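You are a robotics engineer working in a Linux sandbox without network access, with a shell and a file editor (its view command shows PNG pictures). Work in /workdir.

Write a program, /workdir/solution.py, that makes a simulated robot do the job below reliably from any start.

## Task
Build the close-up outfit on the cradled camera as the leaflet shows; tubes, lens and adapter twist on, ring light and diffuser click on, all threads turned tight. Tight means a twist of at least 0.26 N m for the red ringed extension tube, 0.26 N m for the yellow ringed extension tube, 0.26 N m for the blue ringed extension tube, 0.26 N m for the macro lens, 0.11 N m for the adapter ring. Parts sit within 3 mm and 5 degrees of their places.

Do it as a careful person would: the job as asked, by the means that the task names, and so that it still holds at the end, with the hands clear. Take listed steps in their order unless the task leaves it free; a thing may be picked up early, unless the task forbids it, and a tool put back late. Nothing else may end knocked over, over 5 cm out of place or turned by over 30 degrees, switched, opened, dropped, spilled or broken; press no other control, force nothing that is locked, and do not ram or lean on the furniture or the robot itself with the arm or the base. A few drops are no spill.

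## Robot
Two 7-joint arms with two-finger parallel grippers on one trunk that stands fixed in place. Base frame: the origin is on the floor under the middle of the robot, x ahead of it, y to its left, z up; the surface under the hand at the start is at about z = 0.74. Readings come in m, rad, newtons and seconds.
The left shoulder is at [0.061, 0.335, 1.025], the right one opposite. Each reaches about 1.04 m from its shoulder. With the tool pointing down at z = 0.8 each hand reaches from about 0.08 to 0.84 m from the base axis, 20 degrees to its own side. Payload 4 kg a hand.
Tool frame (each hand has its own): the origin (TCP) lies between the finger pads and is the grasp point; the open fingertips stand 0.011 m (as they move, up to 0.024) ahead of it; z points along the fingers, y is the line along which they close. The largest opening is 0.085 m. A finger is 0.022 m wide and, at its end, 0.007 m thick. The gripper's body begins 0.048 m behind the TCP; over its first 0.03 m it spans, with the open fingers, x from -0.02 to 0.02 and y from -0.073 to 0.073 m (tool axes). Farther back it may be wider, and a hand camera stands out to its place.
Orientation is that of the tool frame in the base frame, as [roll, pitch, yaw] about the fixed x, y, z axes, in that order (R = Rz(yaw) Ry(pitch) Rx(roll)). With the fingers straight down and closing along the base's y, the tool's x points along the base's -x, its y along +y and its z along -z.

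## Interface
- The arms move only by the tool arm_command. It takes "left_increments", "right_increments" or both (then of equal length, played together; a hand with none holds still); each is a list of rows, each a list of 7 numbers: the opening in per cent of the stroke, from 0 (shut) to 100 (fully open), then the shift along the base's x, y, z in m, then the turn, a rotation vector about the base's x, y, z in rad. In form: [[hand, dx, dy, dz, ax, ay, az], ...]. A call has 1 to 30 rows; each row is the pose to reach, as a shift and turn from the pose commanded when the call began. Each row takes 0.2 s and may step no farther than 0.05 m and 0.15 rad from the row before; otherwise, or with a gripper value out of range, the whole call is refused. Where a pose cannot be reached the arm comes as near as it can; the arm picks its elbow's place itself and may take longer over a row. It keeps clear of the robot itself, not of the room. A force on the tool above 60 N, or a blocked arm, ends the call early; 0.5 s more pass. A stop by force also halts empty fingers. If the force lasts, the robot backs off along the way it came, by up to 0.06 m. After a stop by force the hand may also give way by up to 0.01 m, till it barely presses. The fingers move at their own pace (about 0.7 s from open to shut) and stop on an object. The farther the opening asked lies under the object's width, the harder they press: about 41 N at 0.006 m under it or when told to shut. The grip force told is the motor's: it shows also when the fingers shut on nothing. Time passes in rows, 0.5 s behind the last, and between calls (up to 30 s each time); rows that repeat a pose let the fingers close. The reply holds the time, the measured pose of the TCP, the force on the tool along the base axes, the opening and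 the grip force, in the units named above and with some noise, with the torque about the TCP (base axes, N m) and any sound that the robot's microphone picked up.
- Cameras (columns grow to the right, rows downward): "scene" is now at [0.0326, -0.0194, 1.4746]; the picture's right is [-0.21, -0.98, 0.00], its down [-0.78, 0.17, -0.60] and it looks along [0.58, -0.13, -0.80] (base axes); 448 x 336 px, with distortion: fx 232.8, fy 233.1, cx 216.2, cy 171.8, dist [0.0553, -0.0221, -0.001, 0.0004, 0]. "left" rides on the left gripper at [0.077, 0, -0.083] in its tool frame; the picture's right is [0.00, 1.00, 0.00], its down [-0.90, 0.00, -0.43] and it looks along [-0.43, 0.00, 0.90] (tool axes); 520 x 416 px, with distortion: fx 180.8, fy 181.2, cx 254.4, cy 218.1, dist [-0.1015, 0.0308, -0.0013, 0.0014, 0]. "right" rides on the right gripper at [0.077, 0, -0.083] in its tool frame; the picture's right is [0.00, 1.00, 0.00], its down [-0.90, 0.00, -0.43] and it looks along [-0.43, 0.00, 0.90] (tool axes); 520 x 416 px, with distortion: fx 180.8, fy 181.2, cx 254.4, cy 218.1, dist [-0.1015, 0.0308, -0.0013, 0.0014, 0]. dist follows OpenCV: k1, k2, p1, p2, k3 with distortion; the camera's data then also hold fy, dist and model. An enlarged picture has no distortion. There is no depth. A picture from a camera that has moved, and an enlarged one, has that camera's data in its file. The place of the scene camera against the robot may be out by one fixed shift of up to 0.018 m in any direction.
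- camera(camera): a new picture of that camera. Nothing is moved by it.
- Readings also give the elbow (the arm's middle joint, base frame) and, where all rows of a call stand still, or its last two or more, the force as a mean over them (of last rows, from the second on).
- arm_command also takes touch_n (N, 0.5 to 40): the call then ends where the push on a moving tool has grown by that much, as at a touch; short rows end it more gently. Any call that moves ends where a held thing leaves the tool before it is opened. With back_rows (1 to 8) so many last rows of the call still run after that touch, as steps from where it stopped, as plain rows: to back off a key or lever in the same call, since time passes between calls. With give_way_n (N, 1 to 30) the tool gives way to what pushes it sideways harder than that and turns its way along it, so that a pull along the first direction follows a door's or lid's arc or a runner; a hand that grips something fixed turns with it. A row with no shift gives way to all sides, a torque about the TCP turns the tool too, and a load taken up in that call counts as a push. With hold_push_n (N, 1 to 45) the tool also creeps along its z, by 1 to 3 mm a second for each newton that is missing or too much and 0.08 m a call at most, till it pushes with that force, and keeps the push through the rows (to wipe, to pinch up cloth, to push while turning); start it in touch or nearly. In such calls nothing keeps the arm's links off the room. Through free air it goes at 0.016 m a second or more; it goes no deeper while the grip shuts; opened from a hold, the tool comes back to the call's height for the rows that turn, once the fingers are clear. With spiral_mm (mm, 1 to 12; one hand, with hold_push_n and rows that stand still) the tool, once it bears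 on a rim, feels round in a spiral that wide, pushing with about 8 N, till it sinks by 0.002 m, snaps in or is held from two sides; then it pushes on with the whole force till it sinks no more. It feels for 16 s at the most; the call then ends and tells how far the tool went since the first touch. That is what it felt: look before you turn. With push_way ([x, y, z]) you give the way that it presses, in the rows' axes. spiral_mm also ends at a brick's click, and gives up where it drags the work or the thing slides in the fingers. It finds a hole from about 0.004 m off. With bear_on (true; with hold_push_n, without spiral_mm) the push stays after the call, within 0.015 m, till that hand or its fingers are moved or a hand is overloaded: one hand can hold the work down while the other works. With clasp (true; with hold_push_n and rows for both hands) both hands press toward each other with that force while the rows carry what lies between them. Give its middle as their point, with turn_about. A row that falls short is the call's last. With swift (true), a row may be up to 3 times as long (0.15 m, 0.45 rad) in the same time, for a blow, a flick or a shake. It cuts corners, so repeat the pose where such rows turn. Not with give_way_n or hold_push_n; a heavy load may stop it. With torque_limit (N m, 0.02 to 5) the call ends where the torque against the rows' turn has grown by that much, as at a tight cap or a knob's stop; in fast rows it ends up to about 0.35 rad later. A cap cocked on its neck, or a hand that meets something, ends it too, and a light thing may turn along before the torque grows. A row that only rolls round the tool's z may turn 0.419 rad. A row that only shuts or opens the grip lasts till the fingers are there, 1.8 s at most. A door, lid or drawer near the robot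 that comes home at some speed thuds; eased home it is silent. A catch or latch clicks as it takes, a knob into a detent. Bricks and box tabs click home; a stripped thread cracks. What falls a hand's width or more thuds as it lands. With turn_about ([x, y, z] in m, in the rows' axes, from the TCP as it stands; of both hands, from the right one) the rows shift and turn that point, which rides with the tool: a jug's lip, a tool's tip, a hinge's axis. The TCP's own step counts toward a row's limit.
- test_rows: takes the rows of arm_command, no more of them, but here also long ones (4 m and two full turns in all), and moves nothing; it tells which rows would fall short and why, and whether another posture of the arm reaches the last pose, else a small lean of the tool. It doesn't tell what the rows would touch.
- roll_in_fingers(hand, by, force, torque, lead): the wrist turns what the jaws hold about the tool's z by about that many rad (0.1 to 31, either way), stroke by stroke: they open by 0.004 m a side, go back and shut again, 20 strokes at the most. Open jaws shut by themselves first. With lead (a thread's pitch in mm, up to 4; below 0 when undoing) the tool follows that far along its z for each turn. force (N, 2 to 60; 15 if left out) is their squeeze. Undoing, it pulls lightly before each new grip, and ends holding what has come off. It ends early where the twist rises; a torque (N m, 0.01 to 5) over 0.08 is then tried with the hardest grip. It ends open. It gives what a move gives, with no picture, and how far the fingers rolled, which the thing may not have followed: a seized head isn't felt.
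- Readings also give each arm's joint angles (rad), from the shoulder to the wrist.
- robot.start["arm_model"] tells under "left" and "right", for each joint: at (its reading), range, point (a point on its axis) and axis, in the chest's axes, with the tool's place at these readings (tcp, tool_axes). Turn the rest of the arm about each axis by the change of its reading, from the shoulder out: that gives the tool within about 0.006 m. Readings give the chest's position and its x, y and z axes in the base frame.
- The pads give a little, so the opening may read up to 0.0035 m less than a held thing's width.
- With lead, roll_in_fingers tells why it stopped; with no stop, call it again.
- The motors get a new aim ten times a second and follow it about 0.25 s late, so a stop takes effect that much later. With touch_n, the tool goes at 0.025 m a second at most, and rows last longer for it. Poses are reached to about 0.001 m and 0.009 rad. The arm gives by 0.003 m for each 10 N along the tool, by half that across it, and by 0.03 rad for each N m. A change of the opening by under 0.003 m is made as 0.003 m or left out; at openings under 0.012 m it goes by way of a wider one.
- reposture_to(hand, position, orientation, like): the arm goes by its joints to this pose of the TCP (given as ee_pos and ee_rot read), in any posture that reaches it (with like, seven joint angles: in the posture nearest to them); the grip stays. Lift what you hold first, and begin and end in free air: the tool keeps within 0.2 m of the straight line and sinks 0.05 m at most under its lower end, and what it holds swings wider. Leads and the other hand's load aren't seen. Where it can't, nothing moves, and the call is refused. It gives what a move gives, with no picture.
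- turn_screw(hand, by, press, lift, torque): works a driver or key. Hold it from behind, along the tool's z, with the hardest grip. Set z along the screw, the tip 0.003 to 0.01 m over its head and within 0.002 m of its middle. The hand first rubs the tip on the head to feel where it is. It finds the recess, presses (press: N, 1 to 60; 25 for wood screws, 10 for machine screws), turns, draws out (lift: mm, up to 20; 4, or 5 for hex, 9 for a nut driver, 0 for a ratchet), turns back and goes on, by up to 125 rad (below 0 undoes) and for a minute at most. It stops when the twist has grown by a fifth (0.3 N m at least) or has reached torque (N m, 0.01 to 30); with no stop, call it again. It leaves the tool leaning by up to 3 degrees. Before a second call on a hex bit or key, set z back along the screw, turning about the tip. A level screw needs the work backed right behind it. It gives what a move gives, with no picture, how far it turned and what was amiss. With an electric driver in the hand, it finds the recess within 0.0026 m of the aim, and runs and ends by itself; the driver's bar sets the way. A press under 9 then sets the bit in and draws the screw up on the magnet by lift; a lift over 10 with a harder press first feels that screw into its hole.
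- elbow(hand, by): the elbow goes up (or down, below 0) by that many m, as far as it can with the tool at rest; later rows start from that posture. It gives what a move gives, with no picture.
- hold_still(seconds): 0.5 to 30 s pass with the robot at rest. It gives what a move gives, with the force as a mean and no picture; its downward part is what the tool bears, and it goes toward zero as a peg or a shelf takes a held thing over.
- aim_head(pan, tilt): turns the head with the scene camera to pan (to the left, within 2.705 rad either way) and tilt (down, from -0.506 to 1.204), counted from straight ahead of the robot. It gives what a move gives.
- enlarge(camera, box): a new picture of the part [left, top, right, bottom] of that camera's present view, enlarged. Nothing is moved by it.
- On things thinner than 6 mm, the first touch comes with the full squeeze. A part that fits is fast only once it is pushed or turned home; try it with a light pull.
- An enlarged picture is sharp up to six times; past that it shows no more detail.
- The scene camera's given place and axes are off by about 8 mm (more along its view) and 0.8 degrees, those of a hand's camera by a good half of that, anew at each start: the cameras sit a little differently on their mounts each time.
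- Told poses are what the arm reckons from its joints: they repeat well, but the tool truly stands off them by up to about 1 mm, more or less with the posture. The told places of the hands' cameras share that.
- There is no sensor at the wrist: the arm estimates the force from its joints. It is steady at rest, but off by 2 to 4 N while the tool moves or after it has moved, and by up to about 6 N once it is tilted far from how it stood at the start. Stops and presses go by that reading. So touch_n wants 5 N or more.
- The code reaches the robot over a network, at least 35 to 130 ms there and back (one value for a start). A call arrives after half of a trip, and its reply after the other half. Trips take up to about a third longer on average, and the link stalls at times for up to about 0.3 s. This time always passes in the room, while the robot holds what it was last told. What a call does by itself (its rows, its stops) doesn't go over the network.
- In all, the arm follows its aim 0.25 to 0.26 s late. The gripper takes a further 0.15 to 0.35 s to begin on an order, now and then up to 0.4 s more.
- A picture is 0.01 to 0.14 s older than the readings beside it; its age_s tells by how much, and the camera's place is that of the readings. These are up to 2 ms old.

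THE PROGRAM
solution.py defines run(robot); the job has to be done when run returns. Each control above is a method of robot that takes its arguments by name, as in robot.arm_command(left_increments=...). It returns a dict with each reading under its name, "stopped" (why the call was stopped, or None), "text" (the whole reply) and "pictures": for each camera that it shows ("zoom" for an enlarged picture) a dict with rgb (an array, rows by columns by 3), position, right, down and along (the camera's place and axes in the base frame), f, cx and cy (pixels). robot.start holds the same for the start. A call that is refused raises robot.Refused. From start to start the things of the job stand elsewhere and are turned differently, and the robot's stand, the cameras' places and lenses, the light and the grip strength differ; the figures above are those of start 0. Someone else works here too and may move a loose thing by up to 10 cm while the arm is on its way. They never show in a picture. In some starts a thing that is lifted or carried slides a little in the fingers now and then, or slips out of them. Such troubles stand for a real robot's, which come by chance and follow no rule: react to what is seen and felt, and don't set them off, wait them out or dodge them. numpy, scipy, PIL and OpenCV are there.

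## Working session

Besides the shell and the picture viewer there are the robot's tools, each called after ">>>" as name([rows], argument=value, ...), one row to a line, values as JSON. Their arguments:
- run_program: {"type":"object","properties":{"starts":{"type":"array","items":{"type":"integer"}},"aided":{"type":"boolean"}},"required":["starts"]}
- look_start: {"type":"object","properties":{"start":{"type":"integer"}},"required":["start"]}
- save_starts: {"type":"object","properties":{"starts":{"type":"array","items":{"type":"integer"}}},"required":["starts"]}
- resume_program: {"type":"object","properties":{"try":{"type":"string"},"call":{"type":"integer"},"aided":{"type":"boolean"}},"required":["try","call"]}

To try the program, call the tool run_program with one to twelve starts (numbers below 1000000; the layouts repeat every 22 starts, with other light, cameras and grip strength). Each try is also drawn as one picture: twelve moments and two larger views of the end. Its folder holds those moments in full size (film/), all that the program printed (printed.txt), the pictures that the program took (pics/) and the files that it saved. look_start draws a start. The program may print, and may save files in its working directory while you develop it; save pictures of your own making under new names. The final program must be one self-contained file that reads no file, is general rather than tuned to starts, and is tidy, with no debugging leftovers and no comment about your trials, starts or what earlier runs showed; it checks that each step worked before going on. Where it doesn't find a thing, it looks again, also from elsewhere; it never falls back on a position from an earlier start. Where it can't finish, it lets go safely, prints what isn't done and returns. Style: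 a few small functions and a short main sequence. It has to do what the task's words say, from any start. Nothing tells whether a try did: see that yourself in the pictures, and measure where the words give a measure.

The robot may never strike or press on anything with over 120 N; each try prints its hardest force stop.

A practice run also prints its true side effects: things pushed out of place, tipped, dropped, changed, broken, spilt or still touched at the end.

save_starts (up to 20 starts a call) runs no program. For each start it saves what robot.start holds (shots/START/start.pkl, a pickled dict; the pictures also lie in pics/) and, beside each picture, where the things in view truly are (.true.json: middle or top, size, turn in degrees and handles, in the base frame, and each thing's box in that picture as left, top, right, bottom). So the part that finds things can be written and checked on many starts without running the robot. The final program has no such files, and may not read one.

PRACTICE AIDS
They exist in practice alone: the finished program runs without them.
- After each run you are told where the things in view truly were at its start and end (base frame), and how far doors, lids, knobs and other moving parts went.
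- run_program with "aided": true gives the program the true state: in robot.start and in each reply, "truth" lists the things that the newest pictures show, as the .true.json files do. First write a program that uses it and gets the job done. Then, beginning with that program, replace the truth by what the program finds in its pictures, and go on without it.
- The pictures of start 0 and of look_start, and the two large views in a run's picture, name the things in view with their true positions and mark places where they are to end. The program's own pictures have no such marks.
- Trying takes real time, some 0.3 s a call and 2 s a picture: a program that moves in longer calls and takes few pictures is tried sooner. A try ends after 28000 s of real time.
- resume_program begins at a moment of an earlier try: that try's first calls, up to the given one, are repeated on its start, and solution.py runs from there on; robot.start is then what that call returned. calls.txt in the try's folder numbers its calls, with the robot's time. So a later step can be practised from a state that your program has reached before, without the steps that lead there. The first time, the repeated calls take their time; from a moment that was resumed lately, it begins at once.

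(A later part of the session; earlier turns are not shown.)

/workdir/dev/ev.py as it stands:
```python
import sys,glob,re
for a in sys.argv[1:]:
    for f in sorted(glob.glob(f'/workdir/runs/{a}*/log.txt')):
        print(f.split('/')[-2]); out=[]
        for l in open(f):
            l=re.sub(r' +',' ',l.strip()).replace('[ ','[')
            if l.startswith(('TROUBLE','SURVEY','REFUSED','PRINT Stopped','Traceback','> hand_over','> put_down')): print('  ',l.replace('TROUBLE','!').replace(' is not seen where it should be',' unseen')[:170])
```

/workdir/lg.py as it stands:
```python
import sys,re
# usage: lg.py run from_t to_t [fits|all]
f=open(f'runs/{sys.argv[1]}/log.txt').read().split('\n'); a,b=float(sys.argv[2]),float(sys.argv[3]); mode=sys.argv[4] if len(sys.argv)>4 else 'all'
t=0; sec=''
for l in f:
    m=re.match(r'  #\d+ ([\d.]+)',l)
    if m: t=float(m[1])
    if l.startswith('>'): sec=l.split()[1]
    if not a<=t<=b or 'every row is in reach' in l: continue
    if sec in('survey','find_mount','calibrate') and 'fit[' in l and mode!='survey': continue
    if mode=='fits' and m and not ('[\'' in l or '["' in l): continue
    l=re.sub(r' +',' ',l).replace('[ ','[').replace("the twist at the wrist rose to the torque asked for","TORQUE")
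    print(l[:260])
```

>>> run_program(starts=[0,1,2,3,4,5,6,7,8,9,10,16], aided=true)

```text
start 0: the program ran to its end; ended at 962 s after 442 calls; force stops 0; side effects: none; picture: runs/025_start0/film.png
truly, at the start (base frame, m): red ringed extension tube middle [0.48, 0.113, 0.765], turned 39.0 degrees; yellow ringed extension tube middle [0.618, 0.034, 0.76], turned -62.0 degrees; blue ringed extension tube middle [0.634, -0.054, 0.757], turned -79.0 degrees; macro lens middle [0.452, 0.019, 0.778], turned -100.0 degrees; adapter ring middle [0.645, -0.14, 0.758], turned -90.0 degrees; ring light middle [0.664, -0.334, 0.755], turned 107.0 degrees; diffuser ring middle [0.727, -0.18, 0.756], turned -90.0 degrees; cradled camera body middle [0.547, -0.115, 0.774], turned -90.0 degrees; close-up work board middle [0.615, -0.115, 0.755], turned -90.0 degrees; blue plug middle [0.499, 0.36, 0.746], turned -90.0 degrees; red plug middle [0.499, 0.4, 0.746], turned -90.0 degrees; blue lead middle [0.67, 0.36, 0.743]
truly, at the end (base frame, m): red ringed extension tube middle [0.54, -0.119, 0.807], turned -22.0 degrees; yellow ringed extension tube middle [0.54, -0.119, 0.835], turned -124.0 degrees; blue ringed extension tube middle [0.54, -0.119, 0.852], turned -142.0 degrees; macro lens middle [0.54, -0.119, 0.886], turned -38.0 degrees; adapter ring middle [0.54, -0.119, 0.922], turned -89.0 degrees; ring light middle [0.54, -0.119, 0.933], turned 108.0 degrees; diffuser ring middle [0.54, -0.119, 0.944], turned -91.0 degrees; cradled camera body middle [0.547, -0.115, 0.774], turned -91.0 degrees; close-up work board middle [0.615, -0.115, 0.755], turned -90.0 degrees; red plug middle [0.499, 0.4, 0.746], turned -90.0 degrees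; blue plug middle [0.499, 0.36, 0.746], turned -90.0 degrees
end t 961.7 troubles 13

start 1: the program ran to its end; ended at 850 s after 403 calls; force stops 0; side effects: none; picture: runs/025_start1/film.png
truly, at the start (base frame, m): red ringed extension tube middle [0.487, 0.086, 0.768], turned -69.0 degrees; yellow ringed extension tube middle [0.629, 0.095, 0.76], turned 28.0 degrees; blue ringed extension tube middle [0.705, 0.008, 0.757], turned -153.0 degrees; macro lens middle [0.503, -0.165, 0.778], turned 86.0 degrees; adapter ring middle [0.645, -0.09, 0.758], turned -90.0 degrees; ring light middle [0.641, -0.25, 0.756], turned -23.0 degrees; diffuser ring middle [0.727, -0.13, 0.756], turned -90.0 degrees; cradled camera body middle [0.547, -0.065, 0.774], turned -90.0 degrees; close-up work board middle [0.615, -0.065, 0.755], turned -90.0 degrees; white plug middle [0.5, -0.53, 0.745], turned -90.0 degrees; blue plug middle [0.499, 0.41, 0.746], turned -90.0 degrees; red plug middle [0.499, 0.45, 0.746], turned -90.0 degrees; green plug middle [0.497, -0.564, 0.746], turned -90.0 degrees; white lead middle [0.67, -0.53, 0.743]
truly, at the end (base frame, m): red ringed extension tube middle [0.54, -0.069, 0.807], turned 180.0 degrees; yellow ringed extension tube middle [0.54, -0.069, 0.835], turned 125.0 degrees; blue ringed extension tube middle [0.54, -0.069, 0.852], turned -29.0 degrees; macro lens middle [0.54, -0.069, 0.886], turned 22.0 degrees; adapter ring middle [0.54, -0.069, 0.922], turned -91.0 degrees; ring light middle [0.54, -0.069, 0.933], turned -25.0 degrees; diffuser ring middle [0.54, -0.069, 0.944], turned -88.0 degrees; cradled camera body middle [0.547, -0.065, 0.774], turned -91.0 degrees; close-up work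 board middle [0.615, -0.065, 0.755], turned -90.0 degrees; red plug middle [0.499, 0.45, 0.746], turned -90.0 degrees; white plug middle [0.5, -0.53, 0.745], turned -90.0 degrees; blue plug middle [0.499, 0.41, 0.746], turned -90.0 degrees; green plug middle [0.497, -0.564, 0.746], turned -90.0 degrees
end t 850.4 troubles 12

start 2: the program ran to its end; ended at 714 s after 332 calls; force stops 0; side effects: none; picture: runs/025_start2/film.png
truly, at the start (base frame, m): red ringed extension tube middle [0.508, 0.153, 0.768], turned -32.0 degrees; yellow ringed extension tube middle [0.663, 0.116, 0.76], turned -4.0 degrees; blue ringed extension tube middle [0.602, 0.189, 0.757], turned -177.0 degrees; macro lens middle [0.514, -0.274, 0.77], turned -52.0 degrees; adapter ring middle [0.758, 0.059, 0.758], turned 83.0 degrees; ring light middle [0.695, -0.213, 0.756], turned -117.0 degrees; diffuser ring middle [0.727, -0.08, 0.756], turned -90.0 degrees; blue plug middle [0.5, 0.46, 0.746], turned -90.0 degrees; red plug middle [0.5, 0.5, 0.746], turned -90.0 degrees; cradled camera body middle [0.547, -0.015, 0.774], turned -90.0 degrees; blue lead middle [0.67, 0.46, 0.743]; close-up work board middle [0.615, -0.015, 0.755], turned -90.0 degrees; red lead middle [0.67, 0.5, 0.743]
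truly, at the end (base frame, m): red ringed extension tube middle [0.54, -0.019, 0.807], turned -104.0 degrees; yellow ringed extension tube middle [0.54, -0.019, 0.835], turned -70.0 degrees; blue ringed extension tube middle [0.54, -0.019, 0.852], turned 115.0 degrees; macro lens middle [0.54, -0.019, 0.886], turned 36.0 degrees; adapter ring middle [0.54, -0.019, 0.922], turned 83.0 degrees; ring light middle [0.54, -0.019, 0.933], turned -117.0 degrees; diffuser ring middle [0.54, -0.019, 0.944], turned -89.0 degrees; cradled camera body middle [0.547, -0.015, 0.774], turned -91.0 degrees; white plug middle [0.5, -0.48, 0.745], turned -90.0 degrees; red plug middle [0.5, 0.5, 0.746], turned -90.0 degrees; blue plug middle [0.5, 0.46, 0.746], turned -90.0 degrees; green plug middle [0.497, -0.514, 0.746], turned -90.0 degrees; close-up work board middle [0.615, -0.015, 0.755], turned -90.0 degrees; yellow plug middle [0.489, -0.551, 0.747], turned -90.0 degrees
end t 713.6 troubles 7

start 3: the program ran to its end; ended at 861 s after 394 calls; force stops 0; side effects: none; picture: runs/025_start3/film.png
truly, at the start (base frame, m): red ringed extension tube middle [0.575, 0.019, 0.768], turned 151.0 degrees; yellow ringed extension tube middle [0.75, -0.072, 0.76], turned 44.0 degrees; blue ringed extension tube middle [0.756, 0.021, 0.757], turned 169.0 degrees; macro lens middle [0.551, -0.432, 0.77], turned 171.0 degrees; adapter ring middle [0.634, -0.113, 0.758], turned -25.0 degrees; ring light middle [0.669, -0.385, 0.755], turned 36.0 degrees; diffuser ring middle [0.727, -0.23, 0.756], turned -90.0 degrees; cradled camera body middle [0.547, -0.165, 0.774], turned -90.0 degrees; blue plug middle [0.499, 0.31, 0.746], turned -90.0 degrees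; close-up work board middle [0.615, -0.165, 0.755], turned -90.0 degrees; red plug middle [0.499, 0.35, 0.746], turned -90.0 degrees
truly, at the end (base frame, m): red ringed extension tube middle [0.54, -0.169, 0.807], turned 88.0 degrees; yellow ringed extension tube middle [0.54, -0.169, 0.835], turned -19.0 degrees; blue ringed extension tube middle [0.54, -0.169, 0.852], turned 105.0 degrees; macro lens middle [0.54, -0.169, 0.886], turned 176.0 degrees; adapter ring middle [0.54, -0.169, 0.922], turned -24.0 degrees; ring light middle [0.54, -0.169, 0.933], turned 37.0 degrees; diffuser ring middle [0.54, -0.169, 0.944], turned -90.0 degrees; cradled camera body middle [0.547, -0.165, 0.774], turned -91.0 degrees; close-up work board middle [0.615, -0.165, 0.755], turned -90.0 degrees
end t 860.7 troubles 10

start 4: the program ran to its end; ended at 665 s after 291 calls; force stops 0; side effects: none; picture: runs/025_start4/film.png
truly, at the start (base frame, m): red ringed extension tube middle [0.454, 0.143, 0.766], turned -133.0 degrees; yellow ringed extension tube middle [0.758, -0.234, 0.76], turned 2.0 degrees; blue ringed extension tube middle [0.701, 0.001, 0.757], turned 156.0 degrees; macro lens middle [0.54, -0.263, 0.778], turned -17.0 degrees; adapter ring middle [0.645, -0.09, 0.758], turned -90.0 degrees; ring light middle [0.64, -0.217, 0.756], turned -90.0 degrees; diffuser ring middle [0.727, -0.13, 0.756], turned -90.0 degrees; cradled camera body middle [0.547, -0.065, 0.774], turned -90.0 degrees; close-up work board middle [0.615, -0.065, 0.755], turned -90.0 degrees; blue plug middle [0.5, 0.41, 0.746], turned -90.0 degrees; red plug middle [0.5, 0.45, 0.746], turned -90.0 degrees; blue lead middle [0.67, 0.41, 0.743];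 red lead middle [0.67, 0.45, 0.743]; white plug middle [0.5, -0.53, 0.745], turned -90.0 degrees
truly, at the end (base frame, m): red ringed extension tube middle [0.54, -0.069, 0.807], turned 172.0 degrees; yellow ringed extension tube middle [0.54, -0.069, 0.835], turned -60.0 degrees; blue ringed extension tube middle [0.54, -0.069, 0.852], turned 94.0 degrees; macro lens middle [0.54, -0.069, 0.886], turned -78.0 degrees; adapter ring middle [0.54, -0.069, 0.922], turned -89.0 degrees; ring light middle [0.54, -0.069, 0.933], turned -90.0 degrees; diffuser ring middle [0.54, -0.069, 0.944], turned -90.0 degrees; cradled camera body middle [0.547, -0.065, 0.774], turned -91.0 degrees; close-up work board middle [0.615, -0.065, 0.755], turned -90.0 degrees; red plug middle [0.5, 0.45, 0.746], turned -90.0 degrees; white plug middle [0.5, -0.53, 0.745], turned -90.0 degrees; blue plug middle [0.5, 0.41, 0.746], turned -90.0 degrees; green plug middle [0.497, -0.564, 0.746], turned -90.0 degrees
end t 664.9 troubles 3

start 5: the program ran to its end; ended at 730 s after 346 calls; force stops 0; side effects: none; picture: runs/025_start5/film.png
truly, at the start (base frame, m): red ringed extension tube middle [0.551, -0.003, 0.768], turned 35.0 degrees; yellow ringed extension tube middle [0.806, -0.11, 0.76], turned -102.0 degrees; blue ringed extension tube middle [0.789, -0.359, 0.757], turned -116.0 degrees; macro lens middle [0.527, -0.353, 0.778], turned -101.0 degrees; adapter ring middle [0.695, -0.19, 0.758], turned -90.0 degrees; ring light middle [0.685, -0.364, 0.756], turned 79.0 degrees; diffuser ring middle [0.777, -0.23, 0.756], turned -90.0 degrees; blue plug middle [0.55, 0.31, 0.746], turned -90.0 degrees; cradled camera body middle [0.597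, -0.165, 0.774], turned -90.0 degrees; red plug middle [0.55, 0.35, 0.746], turned -90.0 degrees; white plug middle [0.55, -0.63, 0.745], turned -90.0 degrees; blue lead middle [0.72, 0.31, 0.743]; close-up work board middle [0.665, -0.165, 0.755], turned -90.0 degrees; green plug middle [0.547, -0.664, 0.746], turned -90.0 degrees; red lead middle [0.72, 0.35, 0.743]; yellow plug middle [0.539, -0.701, 0.747], turned -90.0 degrees
truly, at the end (base frame, m): red ringed extension tube middle [0.59, -0.169, 0.807], turned -20.0 degrees; yellow ringed extension tube middle [0.59, -0.169, 0.835], turned -164.0 degrees; blue ringed extension tube middle [0.59, -0.169, 0.852], turned 179.0 degrees; macro lens middle [0.59, -0.169, 0.886], turned -162.0 degrees; adapter ring middle [0.59, -0.169, 0.922], turned -90.0 degrees; ring light middle [0.59, -0.169, 0.933], turned 90.0 degrees; diffuser ring middle [0.59, -0.169, 0.944], turned -89.0 degrees; cradled camera body middle [0.597, -0.165, 0.774], turned -91.0 degrees; close-up work board middle [0.665, -0.165, 0.755], turned -90.0 degrees
end t 730.4 troubles 10

start 6: the program ran to its end; ended at 662 s after 310 calls; force stops 0; side effects: none; picture: runs/025_start6/film.png
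truly, at the start (base frame, m): red ringed extension tube middle [0.46, -0.071, 0.768], turned -102.0 degrees; yellow ringed extension tube middle [0.66, 0.194, 0.76], turned -177.0 degrees; blue ringed extension tube middle [0.712, 0.096, 0.757], turned -98.0 degrees; macro lens middle [0.576, -0.168, 0.778], turned -178.0 degrees; adapter ring middle [0.645, 0.01, 0.758], turned -90.0 degrees; ring light middle [0.691, -0.17, 0.756], turned -95.0 degrees; diffuser ring middle [0.727, -0.03, 0.756], turned -90.0 degrees; cradled camera body middle [0.547, 0.035, 0.774], turned -90.0 degrees; close-up work board middle [0.615, 0.035, 0.755], turned -90.0 degrees; blue plug middle [0.499, 0.51, 0.746], turned -90.0 degrees; red plug middle [0.499, 0.55, 0.746], turned -90.0 degrees; white plug middle [0.5, -0.43, 0.745], turned -90.0 degrees; blue lead middle [0.67, 0.51, 0.743]
truly, at the end (base frame, m): red ringed extension tube middle [0.54, 0.031, 0.807], turned -165.0 degrees; yellow ringed extension tube middle [0.54, 0.031, 0.835], turned 124.0 degrees; blue ringed extension tube middle [0.54, 0.031, 0.852], turned -159.0 degrees; macro lens middle [0.54, 0.031, 0.886], turned -144.0 degrees; adapter ring middle [0.54, 0.031, 0.922], turned -86.0 degrees; ring light middle [0.54, 0.031, 0.933], turned -97.0 degrees; diffuser ring middle [0.54, 0.031, 0.944], turned -91.0 degrees; white plug middle [0.5, -0.43, 0.745], turned -90.0 degrees; green plug middle [0.497, -0.464, 0.746], turned -90.0 degrees; red plug middle [0.499, 0.55, 0.746], turned -90.0 degrees; blue plug middle [0.499, 0.51, 0.746], turned -90.0 degrees; yellow plug middle [0.489, -0.501, 0.747], turned -90.0 degrees; cradled camera body middle [0.547, 0.035, 0.774], turned -91.0 degrees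; white lead middle [0.67, -0.43, 0.743]
end t 662.3 troubles 5

start 7: the program ran to its end; ended at 956 s after 464 calls; force stops 0; side effects: none; picture: runs/025_start7/film.png
truly, at the start (base frame, m): red ringed extension tube middle [0.505, 0.118, 0.768], turned 87.0 degrees; yellow ringed extension tube middle [0.623, 0.151, 0.759], turned -68.0 degrees; blue ringed extension tube middle [0.63, 0.009, 0.757], turned -11.0 degrees; macro lens middle [0.496, -0.327, 0.77], turned -71.0 degrees; adapter ring middle [0.645, -0.09, 0.758], turned -90.0 degrees; ring light middle [0.683, -0.274, 0.756], turned 114.0 degrees; diffuser ring middle [0.727, -0.13, 0.756], turned -90.0 degrees; blue plug middle [0.499, 0.41, 0.746], turned -90.0 degrees; red plug middle [0.499, 0.45, 0.746], turned -90.0 degrees; blue lead middle [0.67, 0.41, 0.743]; cradled camera body middle [0.547, -0.065, 0.774], turned -90.0 degrees; red lead middle [0.67, 0.45, 0.743]; close-up work board middle [0.615, -0.065, 0.755], turned -90.0 degrees
truly, at the end (base frame, m): red ringed extension tube middle [0.54, -0.069, 0.807], turned -122.0 degrees; yellow ringed extension tube middle [0.54, -0.069, 0.835], turned -135.0 degrees; blue ringed extension tube middle [0.54, -0.069, 0.852], turned -73.0 degrees; macro lens middle [0.54, -0.069, 0.886], turned -133.0 degrees; adapter ring middle [0.54, -0.069, 0.922], turned -14.0 degrees; ring light middle [0.54, -0.069, 0.933], turned -51.0 degrees; diffuser ring middle [0.54, -0.069, 0.944], turned -90.0 degrees; cradled camera body middle [0.547, -0.065, 0.774], turned -91.0 degrees; close-up work board middle [0.615, -0.065, 0.755], turned -90.0 degrees; red plug middle [0.499, 0.45, 0.746], turned -90.0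 degrees; white plug middle [0.5, -0.53, 0.745], turned -90.0 degrees; blue plug middle [0.499, 0.41, 0.746], turned -90.0 degrees; green plug middle [0.497, -0.564, 0.746], turned -90.0 degrees
end t 955.6 troubles 10

start 8: the program ran to its end; ended at 886 s after 469 calls; force stops 0; side effects: none; picture: runs/025_start8/film.png
truly, at the start (base frame, m): red ringed extension tube middle [0.598, 0.193, 0.768], turned -48.0 degrees; yellow ringed extension tube middle [0.776, 0.167, 0.76], turned -92.0 degrees; blue ringed extension tube middle [0.715, 0.05, 0.757], turned -90.0 degrees; macro lens middle [0.582, -0.123, 0.778], turned -27.0 degrees; adapter ring middle [0.695, -0.04, 0.758], turned -90.0 degrees; ring light middle [0.74, -0.221, 0.756], turned -91.0 degrees; diffuser ring middle [0.777, -0.08, 0.756], turned -90.0 degrees; blue plug middle [0.549, 0.46, 0.746], turned -90.0 degrees; cradled camera body middle [0.597, -0.015, 0.774], turned -90.0 degrees; red plug middle [0.549, 0.5, 0.746], turned -90.0 degrees; close-up work board middle [0.665, -0.015, 0.755], turned -90.0 degrees; blue lead middle [0.72, 0.46, 0.743]
truly, at the end (base frame, m): red ringed extension tube middle [0.59, -0.019, 0.807], turned -81.0 degrees; yellow ringed extension tube middle [0.59, -0.019, 0.835], turned -152.0 degrees; blue ringed extension tube middle [0.59, -0.019, 0.852], turned -145.0 degrees; macro lens middle [0.59, -0.019, 0.886], turned -92.0 degrees; adapter ring middle [0.59, -0.019, 0.922], turned -91.0 degrees; ring light middle [0.59, -0.019, 0.933], turned -91.0 degrees; diffuser ring middle [0.59, -0.019, 0.944], turned -152.0 degrees; white plug middle [0.55, -0.48, 0.745], turned -90.0 degrees; cradled camera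 body middle [0.597, -0.015, 0.774], turned -91.0 degrees; green plug middle [0.547, -0.514, 0.746], turned -90.0 degrees; red plug middle [0.549, 0.5, 0.746], turned -90.0 degrees; blue plug middle [0.549, 0.46, 0.746], turned -90.0 degrees; yellow plug middle [0.539, -0.551, 0.747], turned -90.0 degrees
end t 885.9 troubles 25

start 9: the program ran to its end; ended at 859 s after 410 calls; force stops 0; side effects: none; picture: runs/025_start9/film.png
truly, at the start (base frame, m): red ringed extension tube middle [0.54, 0.151, 0.76], turned 30.0 degrees; yellow ringed extension tube middle [0.701, 0.021, 0.76], turned -169.0 degrees; blue ringed extension tube middle [0.706, -0.061, 0.757], turned -163.0 degrees; macro lens middle [0.6, -0.291, 0.778], turned -76.0 degrees; adapter ring middle [0.681, -0.174, 0.758], turned 102.0 degrees; ring light middle [0.69, -0.267, 0.756], turned -90.0 degrees; diffuser ring middle [0.777, -0.18, 0.756], turned -90.0 degrees; cradled camera body middle [0.597, -0.115, 0.774], turned -90.0 degrees; close-up work board middle [0.665, -0.115, 0.755], turned -90.0 degrees; blue plug middle [0.549, 0.36, 0.746], turned -90.0 degrees
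truly, at the end (base frame, m): red ringed extension tube middle [0.59, -0.119, 0.807], turned -32.0 degrees; yellow ringed extension tube middle [0.59, -0.119, 0.835], turned -177.0 degrees; blue ringed extension tube middle [0.59, -0.119, 0.852], turned 138.0 degrees; macro lens middle [0.59, -0.119, 0.886], turned -136.0 degrees; adapter ring middle [0.59, -0.119, 0.922], turned 98.0 degrees; ring light middle [0.59, -0.119, 0.933], turned -88.0 degrees; diffuser ring middle [0.59, -0.119, 0.944], turned -92.0 degrees; cradled camera body middle [0.597, -0.115, 0.774], turned -91.0 degrees; close-up work board middle [0.665, -0.115, 0.755], turned -90.0 degrees
end t 858.6 troubles 11

start 10: the program ran to its end; ended at 605 s after 334 calls; force stops 0; side effects: none; picture: runs/025_start10/film.png
truly, at the start (base frame, m): red ringed extension tube middle [0.579, 0.19, 0.768], turned -98.0 degrees; yellow ringed extension tube middle [0.709, 0.239, 0.76], turned 50.0 degrees; blue ringed extension tube middle [0.666, 0.116, 0.757], turned -93.0 degrees; macro lens middle [0.489, 0.206, 0.778], turned 101.0 degrees; adapter ring middle [0.645, 0.01, 0.758], turned -90.0 degrees; ring light middle [0.691, -0.165, 0.756], turned -85.0 degrees; diffuser ring middle [0.727, -0.03, 0.756], turned -90.0 degrees; cradled camera body middle [0.547, 0.035, 0.774], turned -90.0 degrees; close-up work board middle [0.615, 0.035, 0.755], turned -90.0 degrees; white plug middle [0.5, -0.43, 0.745], turned -90.0 degrees; green plug middle [0.497, -0.464, 0.746], turned -90.0 degrees; blue plug middle [0.499, 0.51, 0.746], turned -90.0 degrees; white lead middle [0.67, -0.43, 0.743]; yellow plug middle [0.489, -0.501, 0.747], turned -90.0 degrees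; green lead middle [0.67, -0.465, 0.743]; red plug middle [0.499, 0.55, 0.746], turned -90.0 degrees
truly, at the end (base frame, m): red ringed extension tube middle [0.54, 0.032, 0.807], turned -157.0 degrees; yellow ringed extension tube middle [0.54, 0.032, 0.835], turned -179.0 degrees; blue ringed extension tube middle [0.54, 0.032, 0.852], turned -153.0 degrees; macro lens middle [0.481, -0.144, 0.778], turned -158.0 degrees; adapter ring middle [0.645, 0.01, 0.758], turned -90.0 degrees; ring light middle [0.691, -0.165, 0.756], turned -85.0 degrees; diffuser ring middle [0.727, -0.03, 0.756], turned -90.0 degrees; cradled camera body middle [0.547, 0.036, 0.774], turned -89.0 degrees; close-up work board middle [0.615, 0.035, 0.755], turned -90.0 degrees; close-up leaflet middle [0.902, -0.024, 0.873], turned -91.0 degrees; red plug middle [0.499, 0.55, 0.746], turned -90.0 degrees; blue plug middle [0.499, 0.51, 0.746], turned -90.0 degrees
end t 605.4 troubles 30 PRINT Stopped: the macro lens is not seen where it should be. Not done: macro lens, adapter ring, ring light, diffuser.

start 16: the program ran to its end; ended at 777 s after 392 calls; force stops 0; side effects: none; picture: runs/025_start16/film.png
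truly, at the start (base frame, m): red ringed extension tube middle [0.528, 0.172, 0.768], turned -171.0 degrees; yellow ringed extension tube middle [0.747, 0.043, 0.76], turned 82.0 degrees; blue ringed extension tube middle [0.623, 0.153, 0.757], turned 67.0 degrees; macro lens middle [0.516, -0.131, 0.778], turned -1.0 degrees; adapter ring middle [0.645, -0.04, 0.758], turned -90.0 degrees; ring light middle [0.64, -0.167, 0.756], turned -90.0 degrees; diffuser ring middle [0.727, -0.08, 0.756], turned -90.0 degrees; cradled camera body middle [0.547, -0.015, 0.774], turned -90.0 degrees; close-up work board middle [0.615, -0.015, 0.755], turned -90.0 degrees; blue plug middle [0.5, 0.46, 0.746], turned -90.0 degrees; white plug middle [0.5, -0.48, 0.745], turned -90.0 degrees; red plug middle [0.5, 0.5, 0.746], turned -90.0 degrees; blue lead middle [0.67, 0.46, 0.743]; green plug middle [0.497, -0.514, 0.746], turned -90.0 degrees; white lead middle [0.67, -0.48, 0.743]; red lead middle [0.67, 0.5, 0.743]
truly, at the end (base frame, m): red ringed extension tube middle [0.54, -0.019, 0.807], turned 127.0 degrees; yellow ringed extension tube middle [0.54, -0.019, 0.835], turned 16.0 degrees; blue ringed extension tube middle [0.54, -0.019, 0.852], turned 8.0 degrees; macro lens middle [0.54, -0.019, 0.886], turned 85.0 degrees; adapter ring middle [0.54, -0.019, 0.922], turned -91.0 degrees; ring light middle [0.54, -0.019, 0.933], turned -90.0 degrees; diffuser ring middle [0.54, -0.019, 0.944], turned -107.0 degrees; cradled camera body middle [0.547, -0.015, 0.774], turned -91.0 degrees; white plug middle [0.5, -0.48, 0.745], turned -90.0 degrees; red plug middle [0.5, 0.5, 0.746], turned -90.0 degrees; blue plug middle [0.5, 0.46, 0.746], turned -90.0 degrees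; green plug middle [0.497, -0.514, 0.746], turned -90.0 degrees; close-up work board middle [0.615, -0.015, 0.755], turned -90.0 degrees; yellow plug middle [0.489, -0.551, 0.747], turned -90.0 degrees
end t 777.1 troubles 9
```

```bash
cd /workdir; python3 dev/ev.py 025 | grep -v "inspect the .* unseen" | sed 's/put_on test drop/drop/' | cut -c1-120
```

```text
025_start0
   ! drop t=193.7 #91
   SURVEY blue tube true [0.0927 0.0644 -0.0339] 0 err [3. 0. -8.] 8
   ! drop t=289.2 #141
   SURVEY macro lens true [-0.2423 0.0094 -0.0229] 90 err [274. -33. 5.] 10
   ! take the macro lens unseen t=359.5 #173
   SURVEY macro lens true [-0.2423 0.0094 -0.0229] 90 err [279. -87. -3.] 106
   ! take the macro lens unseen t=445.5 #210
   SURVEY macro lens true [-0.2423 0.0094 -0.0229] 90 err [278. -85. -1.] 105
   ! take the macro lens unseen t=533.2 #247
   SURVEY macro lens true [-0.2423 0.0094 -0.0229] 90 err [-2. 3. -5.] 83
   > put_down t=652.9
   SURVEY macro lens true [-0.0603 -0.1756 -0.0129] 0 err [1. -2. -5.] 1
   ! take the ring light does not come up t=876.1 #376
   SURVEY ring light true [0.1257 -0.2126 -0.0349] 10 err [-1. 4. 2.] 9
025_start1
   SURVEY red tube true [-0.0531 0.1543 -0.0233] 0 err [1. -6. 6.] 1
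   ! drop t=108.5 #52
   > put_down t=110.6
   ! put_down stopped in row 8 (right hand): the held thing left the tool; the commanded pose is now the measured one t=
   > put_down t=113.9
   SURVEY red tube true [-0.0541 0.1523 -0.0233] 0 err [1. -6. 6.] 1
   ! drop t=238.8 #114
   SURVEY yellow tube true [0.1139 0.1363 -0.0313] 180 err [-2. -0. 4.] 179
   > hand_over t=277.2
   > put_down t=305.3
   SURVEY yellow tube true [-0.0591 0.1753 -0.0313] 0 err [1. -6. 6.] 1
   ! drop t=432.2 #207
   SURVEY blue tube true [0.1569 0.0973 -0.0343] 0 err [-2. 1. 3.] 0
   ! drop t=540.0 #258
   SURVEY macro lens true [-0.0381 -0.0947 -0.0133] 0 err [1. 2. 1.] 1
   ! drop t=634.7 #308
   SURVEY adapter ring true [0.0999 -0.0257 -0.0333] 0 err [-1. 2. 5.] 1
025_start10
   ! drop t=163.7 #84
   SURVEY yellow tube true [0.0597 0.1824 -0.0317] 180 err [-1. -2. 6.] 180
   > hand_over t=213.4
   ! hand_over the arm fell short t=217.2 #111
   > put_down t=223.8
   SURVEY yellow tube true [-0.0833 -0.1906 -0.0327] 164 err [1. 4. 3.] 165
   > hand_over t=262.8
   > put_down t=289.6
   SURVEY yellow tube true [-0.0603 -0.1756 -0.0317] 0 err [1. 6. 6.] 1
   ! drop t=400.6 #205
   SURVEY blue tube true [0.0847 0.0594 -0.0347] 0 err [1. 1. 1.] 2
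   ! drop t=497.8 #255
   SURVEY macro lens true [-0.0443 0.1664 -0.0157] 90 err [2. 0. 2.] 91
   > put_down t=534.0
   ! survey the arm fell short t=551.5 #285
   ! survey the arm fell short t=557.1 #290
   ! survey the arm fell short t=562.8 #295
   ! survey the arm fell short t=568.5 #300
   ! survey the arm fell short t=574.0 #305
   ! survey the arm fell short t=579.6 #310
   ! survey the arm fell short t=585.2 #315
   ! survey the arm fell short t=591.0 #320
   ! survey the arm fell short t=596.6 #325
   ! survey the arm fell short t=602.4 #330
   PRINT Stopped: the macro lens unseen. Not done: macro lens, adapter ring, ring light, diffuser.
025_start16
   ! drop t=136.6 #67
   SURVEY yellow tube true [0.0831 0.0327 -0.0308] 180 err [-2. 1. 3.] 180
   > hand_over t=172.9
   > put_down t=201.6
   SURVEY yellow tube true [-0.0599 0.1727 -0.0308] 0 err [0. -4. 3.] 1
   ! drop t=384.9 #187
   SURVEY macro lens true [-0.0119 -0.1033 -0.0148] 90 err [1. -0. -2.] 91
   > put_down t=422.0
   SURVEY macro lens true [-0.0599 -0.1753 -0.0128] 0 err [1. -2. -4.] 1
   ! drop t=662.8 #316
   SURVEY diffuser true [0.0991 0.0837 -0.0348] 180 err [0. 1. 0.] 180
   > hand_over t=687.2
   > put_down t=713.4
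   SURVEY diffuser true [-0.0609 -0.1773 -0.0348] 9 err [1. 4. 3.] 9
025_start2
   SURVEY red tube true [-0.0323 0.1726 -0.0228] 0 err [5. -4. 5.] 1
   ! drop t=123.9 #52
   SURVEY red tube true [-0.0163 0.1016 -0.0228] 0 err [2. -6. 8.] 1
   ! drop t=302.9 #135
   SURVEY blue tube true [0.0437 0.1446 -0.0338] 0 err [3. -0. 0.] 5
   ! drop t=396.4 #185
   SURVEY macro lens true [-0.0133 -0.1354 -0.0148] 90 err [1. -0. -1.] 90
   > put_down t=434.5
   SURVEY macro lens true [-0.0593 -0.1734 -0.0128] 0 err [-0. 1. -1.] 1
025_start3
   ! drop t=273.0 #119
   > put_down t=274.7
   ! put_down stopped in row 2 (right hand): the held thing left the tool; the commanded pose is now the measured one t=
   SURVEY macro lens true [-0.0017 0.011 0.0954] 67 err [286. -49. -109.] 16
   ! take the hand has no room or reach t=370.6 #163
   SURVEY macro lens true [-0.0017 0.011 0.0954] 67 err [72. -27. -124.] 105
   ! take the macro lens unseen t=503.4 #208
   ! drop t=706.9 #279
   SURVEY ring light true [0.0613 -0.103 -0.0356] 0 err [-3. -2. 4.] 1
   ! drop t=780.1 #335
   SURVEY diffuser true [0.1173 -0.01 -0.0356] 0 err [-3. -0. 6.] 1
025_start4
   ! drop t=84.5 #46
   SURVEY red tube true [-0.0217 0.1863 -0.016 ] 90 err [-1. -3. -1.] 90
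   > put_down t=168.4
   SURVEY red tube true [-0.0607 0.1753 -0.023 ] 0 err [-1. -6. 2.] 1
025_start5
   ! take the red tube unseen t=88.0 #34
   SURVEY red tube true [0.0021 0.1123 -0.0229] 0 err [-1. -4. 3.] 1
   ! drop t=148.3 #62
   SURVEY red tube true [0.0041 0.1133 -0.0229] 0 err [-1. -5. 3.] 1
   ! drop t=330.3 #145
   SURVEY blue tube true [0.1711 -0.1557 -0.0339] 0 err [-3. 3. 4.] 0
   ! drop t=424.2 #195
   SURVEY macro lens true [-0.0649 -0.1827 -0.0129] 0 err [1. -3. -3.] 0
   ! drop t=639.3 #273
   SURVEY ring light true [0.0651 -0.1127 -0.0349] 0 err [-1. -1. 3.] 1
025_start6
   ! drop t=175.4 #85
   SURVEY yellow tube true [0.0734 0.0995 -0.0312] 0 err [1. -0. -1.] 3
   ! drop t=344.4 #165
   SURVEY macro lens true [0.0744 -0.2495 -0.0232] 90 err [-0. 2. 2.] 91
   > put_down t=380.7
   SURVEY macro lens true [-0.0586 -0.1765 -0.0132] 0 err [0. -1. -3.] 0
025_start7
   SURVEY red tube true [-0.0346 0.1867 -0.0218] 0 err [-2. -5. 2.] 1
   ! drop t=107.0 #52
   > put_down t=108.8
   ! put_down stopped in row 3 (right hand): the held thing left the tool; the commanded pose is now the measured one t=
   SURVEY red tube true [-0.0626 -0.1773 -0.0148] 90 err [-2. -1. -1.] 94
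   > put_down t=253.8
   SURVEY red tube true [-0.0606 0.1747 -0.0218] 0 err [-1. -5. 1.] 1
   ! drop t=587.3 #266
   SURVEY adapter ring true [0.0614 0.0087 -0.0158] 51 err [-0. -1. 4.] 52
   > put_down t=638.1
   SURVEY adapter ring true [-0.0606 -0.1743 -0.0318] 0 err [2. 3. 3.] 0
   ! drop t=793.9 #353
   SURVEY ring light true [0.0694 -0.1003 -0.0338] 180 err [-0. 0. -4.] 179
   > hand_over t=829.0
   > put_down t=857.2
   SURVEY ring light true [-0.0596 -0.1743 -0.0338] 0 err [1. 2. 2.] 1
025_start8
   ! drop t=77.0 #37
   SURVEY red tube true [0.0057 0.1724 -0.0232] 0 err [1. -3. 2.] 1
   ! take the red tube unseen t=128.4 #57
   SURVEY red tube true [0.0687 0.1714 -0.0232] 0 err [-1. -2. 6.] 2
   ! put_on stopped in row 4 (right hand): the held thing left the tool; the commanded pose is now the measured one t=16
   SURVEY red tube true [0.0657 0.1724 -0.0232] 0 err [-1. -2. 5.] 2
   ! drop t=362.9 #176
   SURVEY blue tube true [0.1037 0.0574 -0.0342] 0 err [3. 0. -5.] 6
   ! drop t=520.4 #253
   SURVEY adapter ring true [0.0697 -0.0096 -0.0222] 34 err [-1. -2. 3.] 33
   ! take the adapter ring does not come up t=562.4 #280
   SURVEY adapter ring true [0.0717 -0.0136 -0.0332] 0 err [-2. -3. 6.] 178
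   ! drop t=765.2 #363
   SURVEY diffuser true [0.0827 0.0734 -0.0232] 14 err [-1. 1. 3.] 14
   ! put_on the arm fell short t=792.0 #386
   > put_down t=792.8
   ! put_down the arm fell short t=794.1 #389
   > put_down t=794.9
   ! put_down the arm fell short t=796.2 #392
   > put_down t=797.0
   ! put_down the arm fell short t=798.5 #395
   > put_down t=799.2
   ! put_down the arm fell short t=800.8 #398
   > put_down t=801.5
   ! put_down the arm fell short t=803.0 #401
   > put_down t=803.7
   ! put_down the arm fell short t=804.9 #404
   > put_down t=805.6
   ! put_down the arm fell short t=806.7 #407
   > put_down t=807.5
   SURVEY diffuser true [-0.0623 -0.1776 -0.0352] 9 err [2. 4. 4.] 9
   ! take the diffuser does not come up t=837.9 #431
   SURVEY diffuser true [-0.0623 -0.1746 -0.0352] 9 err [2. 3. 3.] 9
025_start9
   ! drop t=137.5 #64
   SURVEY yellow tube true [0.0787 0.0486 -0.0193] 154 err [1. 0. -3.] 154
   > hand_over t=277.6
   > put_down t=304.7
   SURVEY yellow tube true [-0.0613 0.1746 -0.0313] 0 err [2. -6. 6.] 1
   ! drop t=436.5 #187
   SURVEY blue tube true [0.1167 0.0556 -0.0343] 0 err [2. -0. -0.] 4
   ! drop t=531.5 #237
   SURVEY macro lens true [0.0067 -0.1114 -0.0133] 0 err [1. 2. 1.] 0
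   ! drop t=735.3 #314
   SURVEY ring light true [0.0767 -0.1104 -0.0353] 0 err [-1. 4. 6.] 1
   ! drop t=799.9 #365
   SURVEY diffuser true [0.0987 -0.0234 -0.0353] 0 err [0. -1. 4.] 1
```

```bash
cd /workdir; python3 lg.py 025_start10 534 558 | cut -c1-330; echo; python3 lg.py 025_start10 205 224 | cut -c1-330
```

```text
 #277 534.0 R arm_1 [0.4829 0.1851 0.8146 0.4552 -0.29 -1.2952] F=[-1.2, 0.3, -2.3] w=0.0564 q=[0.8 0.8 -0. 1.6 -0.3 0.2 -1.9] 
> put_down t=534.0
 #279 539.5 R arm_24 [0.4765 -0.1548 0.7995 1.0747 -0.4824 1.1474] F=[-0.9, 1.8, -2.8] w=0.0564 q=[-0.5 1.1 -0.3 2.2 1.4 -0.9 0.3] 
 #280 541.4 R arm_7 {'touch_n': 6} [0.4767 -0.1546 0.7888 1.0747 -0.4824 1.1474] F=[-1.1, 0.8, 0.0] w=0.0564 q=[-0.5 1.1 -0.3 2.2 1.4 -0.9 0.3] ["stopped in row 6 (right hand): the force on the tool changed by as much as was asked; the commanded pose now lies 
 #281 542.6 R arm_1 [0.4767 -0.1546 0.7887 1.0757 -0.4801 1.1487] F=[-1.1, 0.8, 0.0] w=0.0748 q=[-0.5 1.1 -0.3 2.2 1.4 -0.9 0.3] 
 #282 543.9 R arm_3 [0.4411 -0.2343 0.8252 1.0727 -0.4795 1.1503] F=[-1.2, 1.5, 0.1] w=0.0748 q=[-0.7 1. -0.2 2.3 1.7 -1. 0.1] 
> inspect t=543.9 macro lens
 #283 548.5 R arm_13 [0.5413 0.0335 0.9718 0.0001 -0.0034 0.504 ] F=[-1.1, -1.2, -0.3] w=0.0852 q=[1. 0.8 0.8 1. 2.6 -1.5 -3. ] 
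 fit[82] macro lens [0.5546 0.0472 0.9139] ax=[-0.32 0.03 0.95] 19deg d=[13.7 14.6 -10.5] q=0.15 m=0.79 err=[83.2 190.4 107.4] tilt=0
TROUBLE inspect the macro lens is not seen where it should be t=548.5 #284
PRINT the macro lens is not seen where it should be; trying again
> survey t=548.5
 #285 551.5 R arm_7 [0.4737 0.0848 1.0185 0.0037 -0.1687 0.1669] F=[-0.6, 0.3, 0.1] w=0.0852 q=[1.3 1.3 2.2 1.1 1.6 -2. -3.1] ['right hand out of reach, approached as far as the arm can: row 5 (row 5: joint 6, 7 at its end (1 is at the shoulder); short by 0.02
TROUBLE survey the arm fell short t=551.5 #285
PRINT the arm fell short
> empty_hands t=551.5
 #286 552.3 R arm_1 [0.4734 0.0848 1.0187 0.0057 -0.1684 0.1671] F=[-0.6, 0.5, 0.1] w=0.0852 q=[1.3 1.3 2.2 1.1 1.6 -2. -3.1] 
 #287 553.0 R arm_2 [0.4707 0.0834 1.0316 0.0037 -0.1687 0.1669] F=[-2.3, 0.9, -0.9] w=0.0852 q=[1.3 1.3 2.2 1.1 1.6 -2.1 -3.1] ['right hand out of reach, approached as far as the arm can: row 1 (row 1: joint 6, 7 at its end (1 is at the shoulder); short by 0.
> inspect t=553.0 macro lens
 #288 554.6 R arm_5 [0.5409 0.0321 0.9728 0.0014 0.0008 0.503 ] F=[-1.3, 0.8, -0.4] w=0.0852 q=[1.1 1.2 1.7 1. 1.9 -1.9 -2.7] 
 fit[83] macro lens [0.5548 0.0459 0.9138] ax=[-0.38 -0.02 0.93] 22deg d=[13.9 13.3 -10.5] q=0.14 m=1.00 err=[85.1 190.4 108.1] tilt=0
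TROUBLE inspect the macro lens is not seen where it should be t=554.6 #289
PRINT the macro lens is not seen where it should be; trying again
> survey t=554.6
 #290 557.1 R arm_7 [0.4726 0.0861 1.0191 0.0049 -0.1697 0.1729] F=[0.0, 0.0, -0.5] w=0.0852 q=[1.3 1.3 2.2 1.1 1.6 -2. -3.1] ['right hand out of reach, approached as far as the arm can: row 5 (row 5: joint 6, 7 at its end (1 is at the shoulder); short by 0.01
TROUBLE survey the arm fell short t=557.1 #290
PRINT the arm fell short
> empty_hands t=557.1
 #291 557.9 R arm_1 [0.4725 0.0861 1.0192 0.0049 -0.1697 0.1729] F=[0.0, 0.1, -0.5] w=0.0852 q=[1.3 1.3 2.2 1.1 1.6 -2. -3.1] 

 #103 206.8 R arm_4 [0.5992 0.2123 0.8461 0.1091 -0.1665 0.5878] F=[-0.3, 0.4, 0.2] w=0.0764 q=[0.7 1.2 -0.3 0.5 0.3 1.3 -0.3] 
 #104 207.5 R arm_1 [0.6007 0.2133 0.8072 0.1115 -0.1709 0.5858] F=[-1.0, 0.5, 1.7] w=0.0764 q=[0.7 1.2 -0.3 0.5 0.3 1.2 -0.3] 
 fit[37] yellow tube [0.6007 0.2149 0.7508] ax=[0.01 0.01 -1. ] 179deg d=[-0.6 1. 0.4] q=0.57 m=0.99 err=[0.6 0.8 3.3] tilt=180
 #106 209.8 R arm_7 {'touch_n': 10} [0.5981 0.2116 0.7721 0.1106 -0.157 0.5953] F=[0.2, 1.0, -0.4] w=0.0764 q=[0.7 1.3 -0.3 0.6 0.3 1.2 -0.3] 
 #107 211.5 R arm_1 [0.599 0.2117 0.773 0.108 -0.1588 0.595 ] F=[-0.1, 0.9, 0.3] w=0.056 q=[0.7 1.3 -0.3 0.5 0.3 1.2 -0.3] 
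 #108 213.4 R arm_7 {'touch_n': 20} [0.5984 0.212 0.8028 0.108 -0.1588 0.595 ] F=[-1.8, 0.2, -1.5] w=0.056 q=[0.7 1.2 -0.3 0.5 0.3 1.2 -0.3] 
> hand_over t=213.4
 #109 215.9 L repo0 [0.4201 0.2496 1.05 0.0041 -0.0055 -0.302 ] F=[-1.0, 0.2, -0.1] w=0.0852 q=[-0. 0.2 -0.3 1.7 0.1 1.3 0. ] 
 fit[38] yellow tube [0.6001 0.2137 0.7781] ax=[-0. 0. -1.] 180deg d=[-0.6 -0.5 -2. ] q=0.46 m=1.00 err=[0.2 0.6 0.6] tilt=180
 #111 217.2 R arm_17 [0.5985 0.2121 0.8308 0.108 -0.1588 0.595 ] F=[-0.7, 0.6, -1.9] w=0.056 q=[0.7 1.2 -0.3 0.5 0.3 1.3 -0.3] ['right hand out of reach, approached as far as the arm can: row 2 (row 2: the arm would meet the other arm; short by 0.019 m and 0.0
TROUBLE hand_over the arm fell short t=217.2 #111
PRINT the arm fell short
> empty_hands t=217.2
 #112 218.0 L arm_1 [0.42 0.2501 1.05 0.0025 -0.0039 -0.3 ] F=[-0.9, 0.2, -0.3] w=0.0852 q=[-0. 0.2 -0.3 1.7 0.1 1.3 0. ] 
 #113 218.9 L arm_2 [0.4199 0.2504 1.1003 0.0009 -0.0024 -0.3 ] F=[-0.4, -0.2, -1.0] w=0.0852 q=[-0. 0.1 -0.3 1.5 0. 1.5 0. ] 
 #114 219.7 R arm_1 [0.5985 0.2118 0.8295 0.1074 -0.1579 0.595 ] F=[-1.3, 0.4, -2.3] w=0.056 q=[0.7 1.2 -0.3 0.5 0.3 1.3 -0.3] 
 #115 221.0 L arm_4 [0.4201 0.2488 1.0506 0.0021 0.0014 -0.3 ] F=[-1.3, -0.7, -0.3] w=0.0852 q=[-0. 0.2 -0.3 1.7 0.1 1.3 0. ] 
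 #116 223.8 L repo0 [0.2498 0.58 1.0501 -0.0013 -0.0009 0.602 ] F=[-1.7, -0.6, -1.6] w=0.0852 q=[-0.5 0. 0.4 1.8 -0. 1.3 0.3] 
> put_down t=223.8
```

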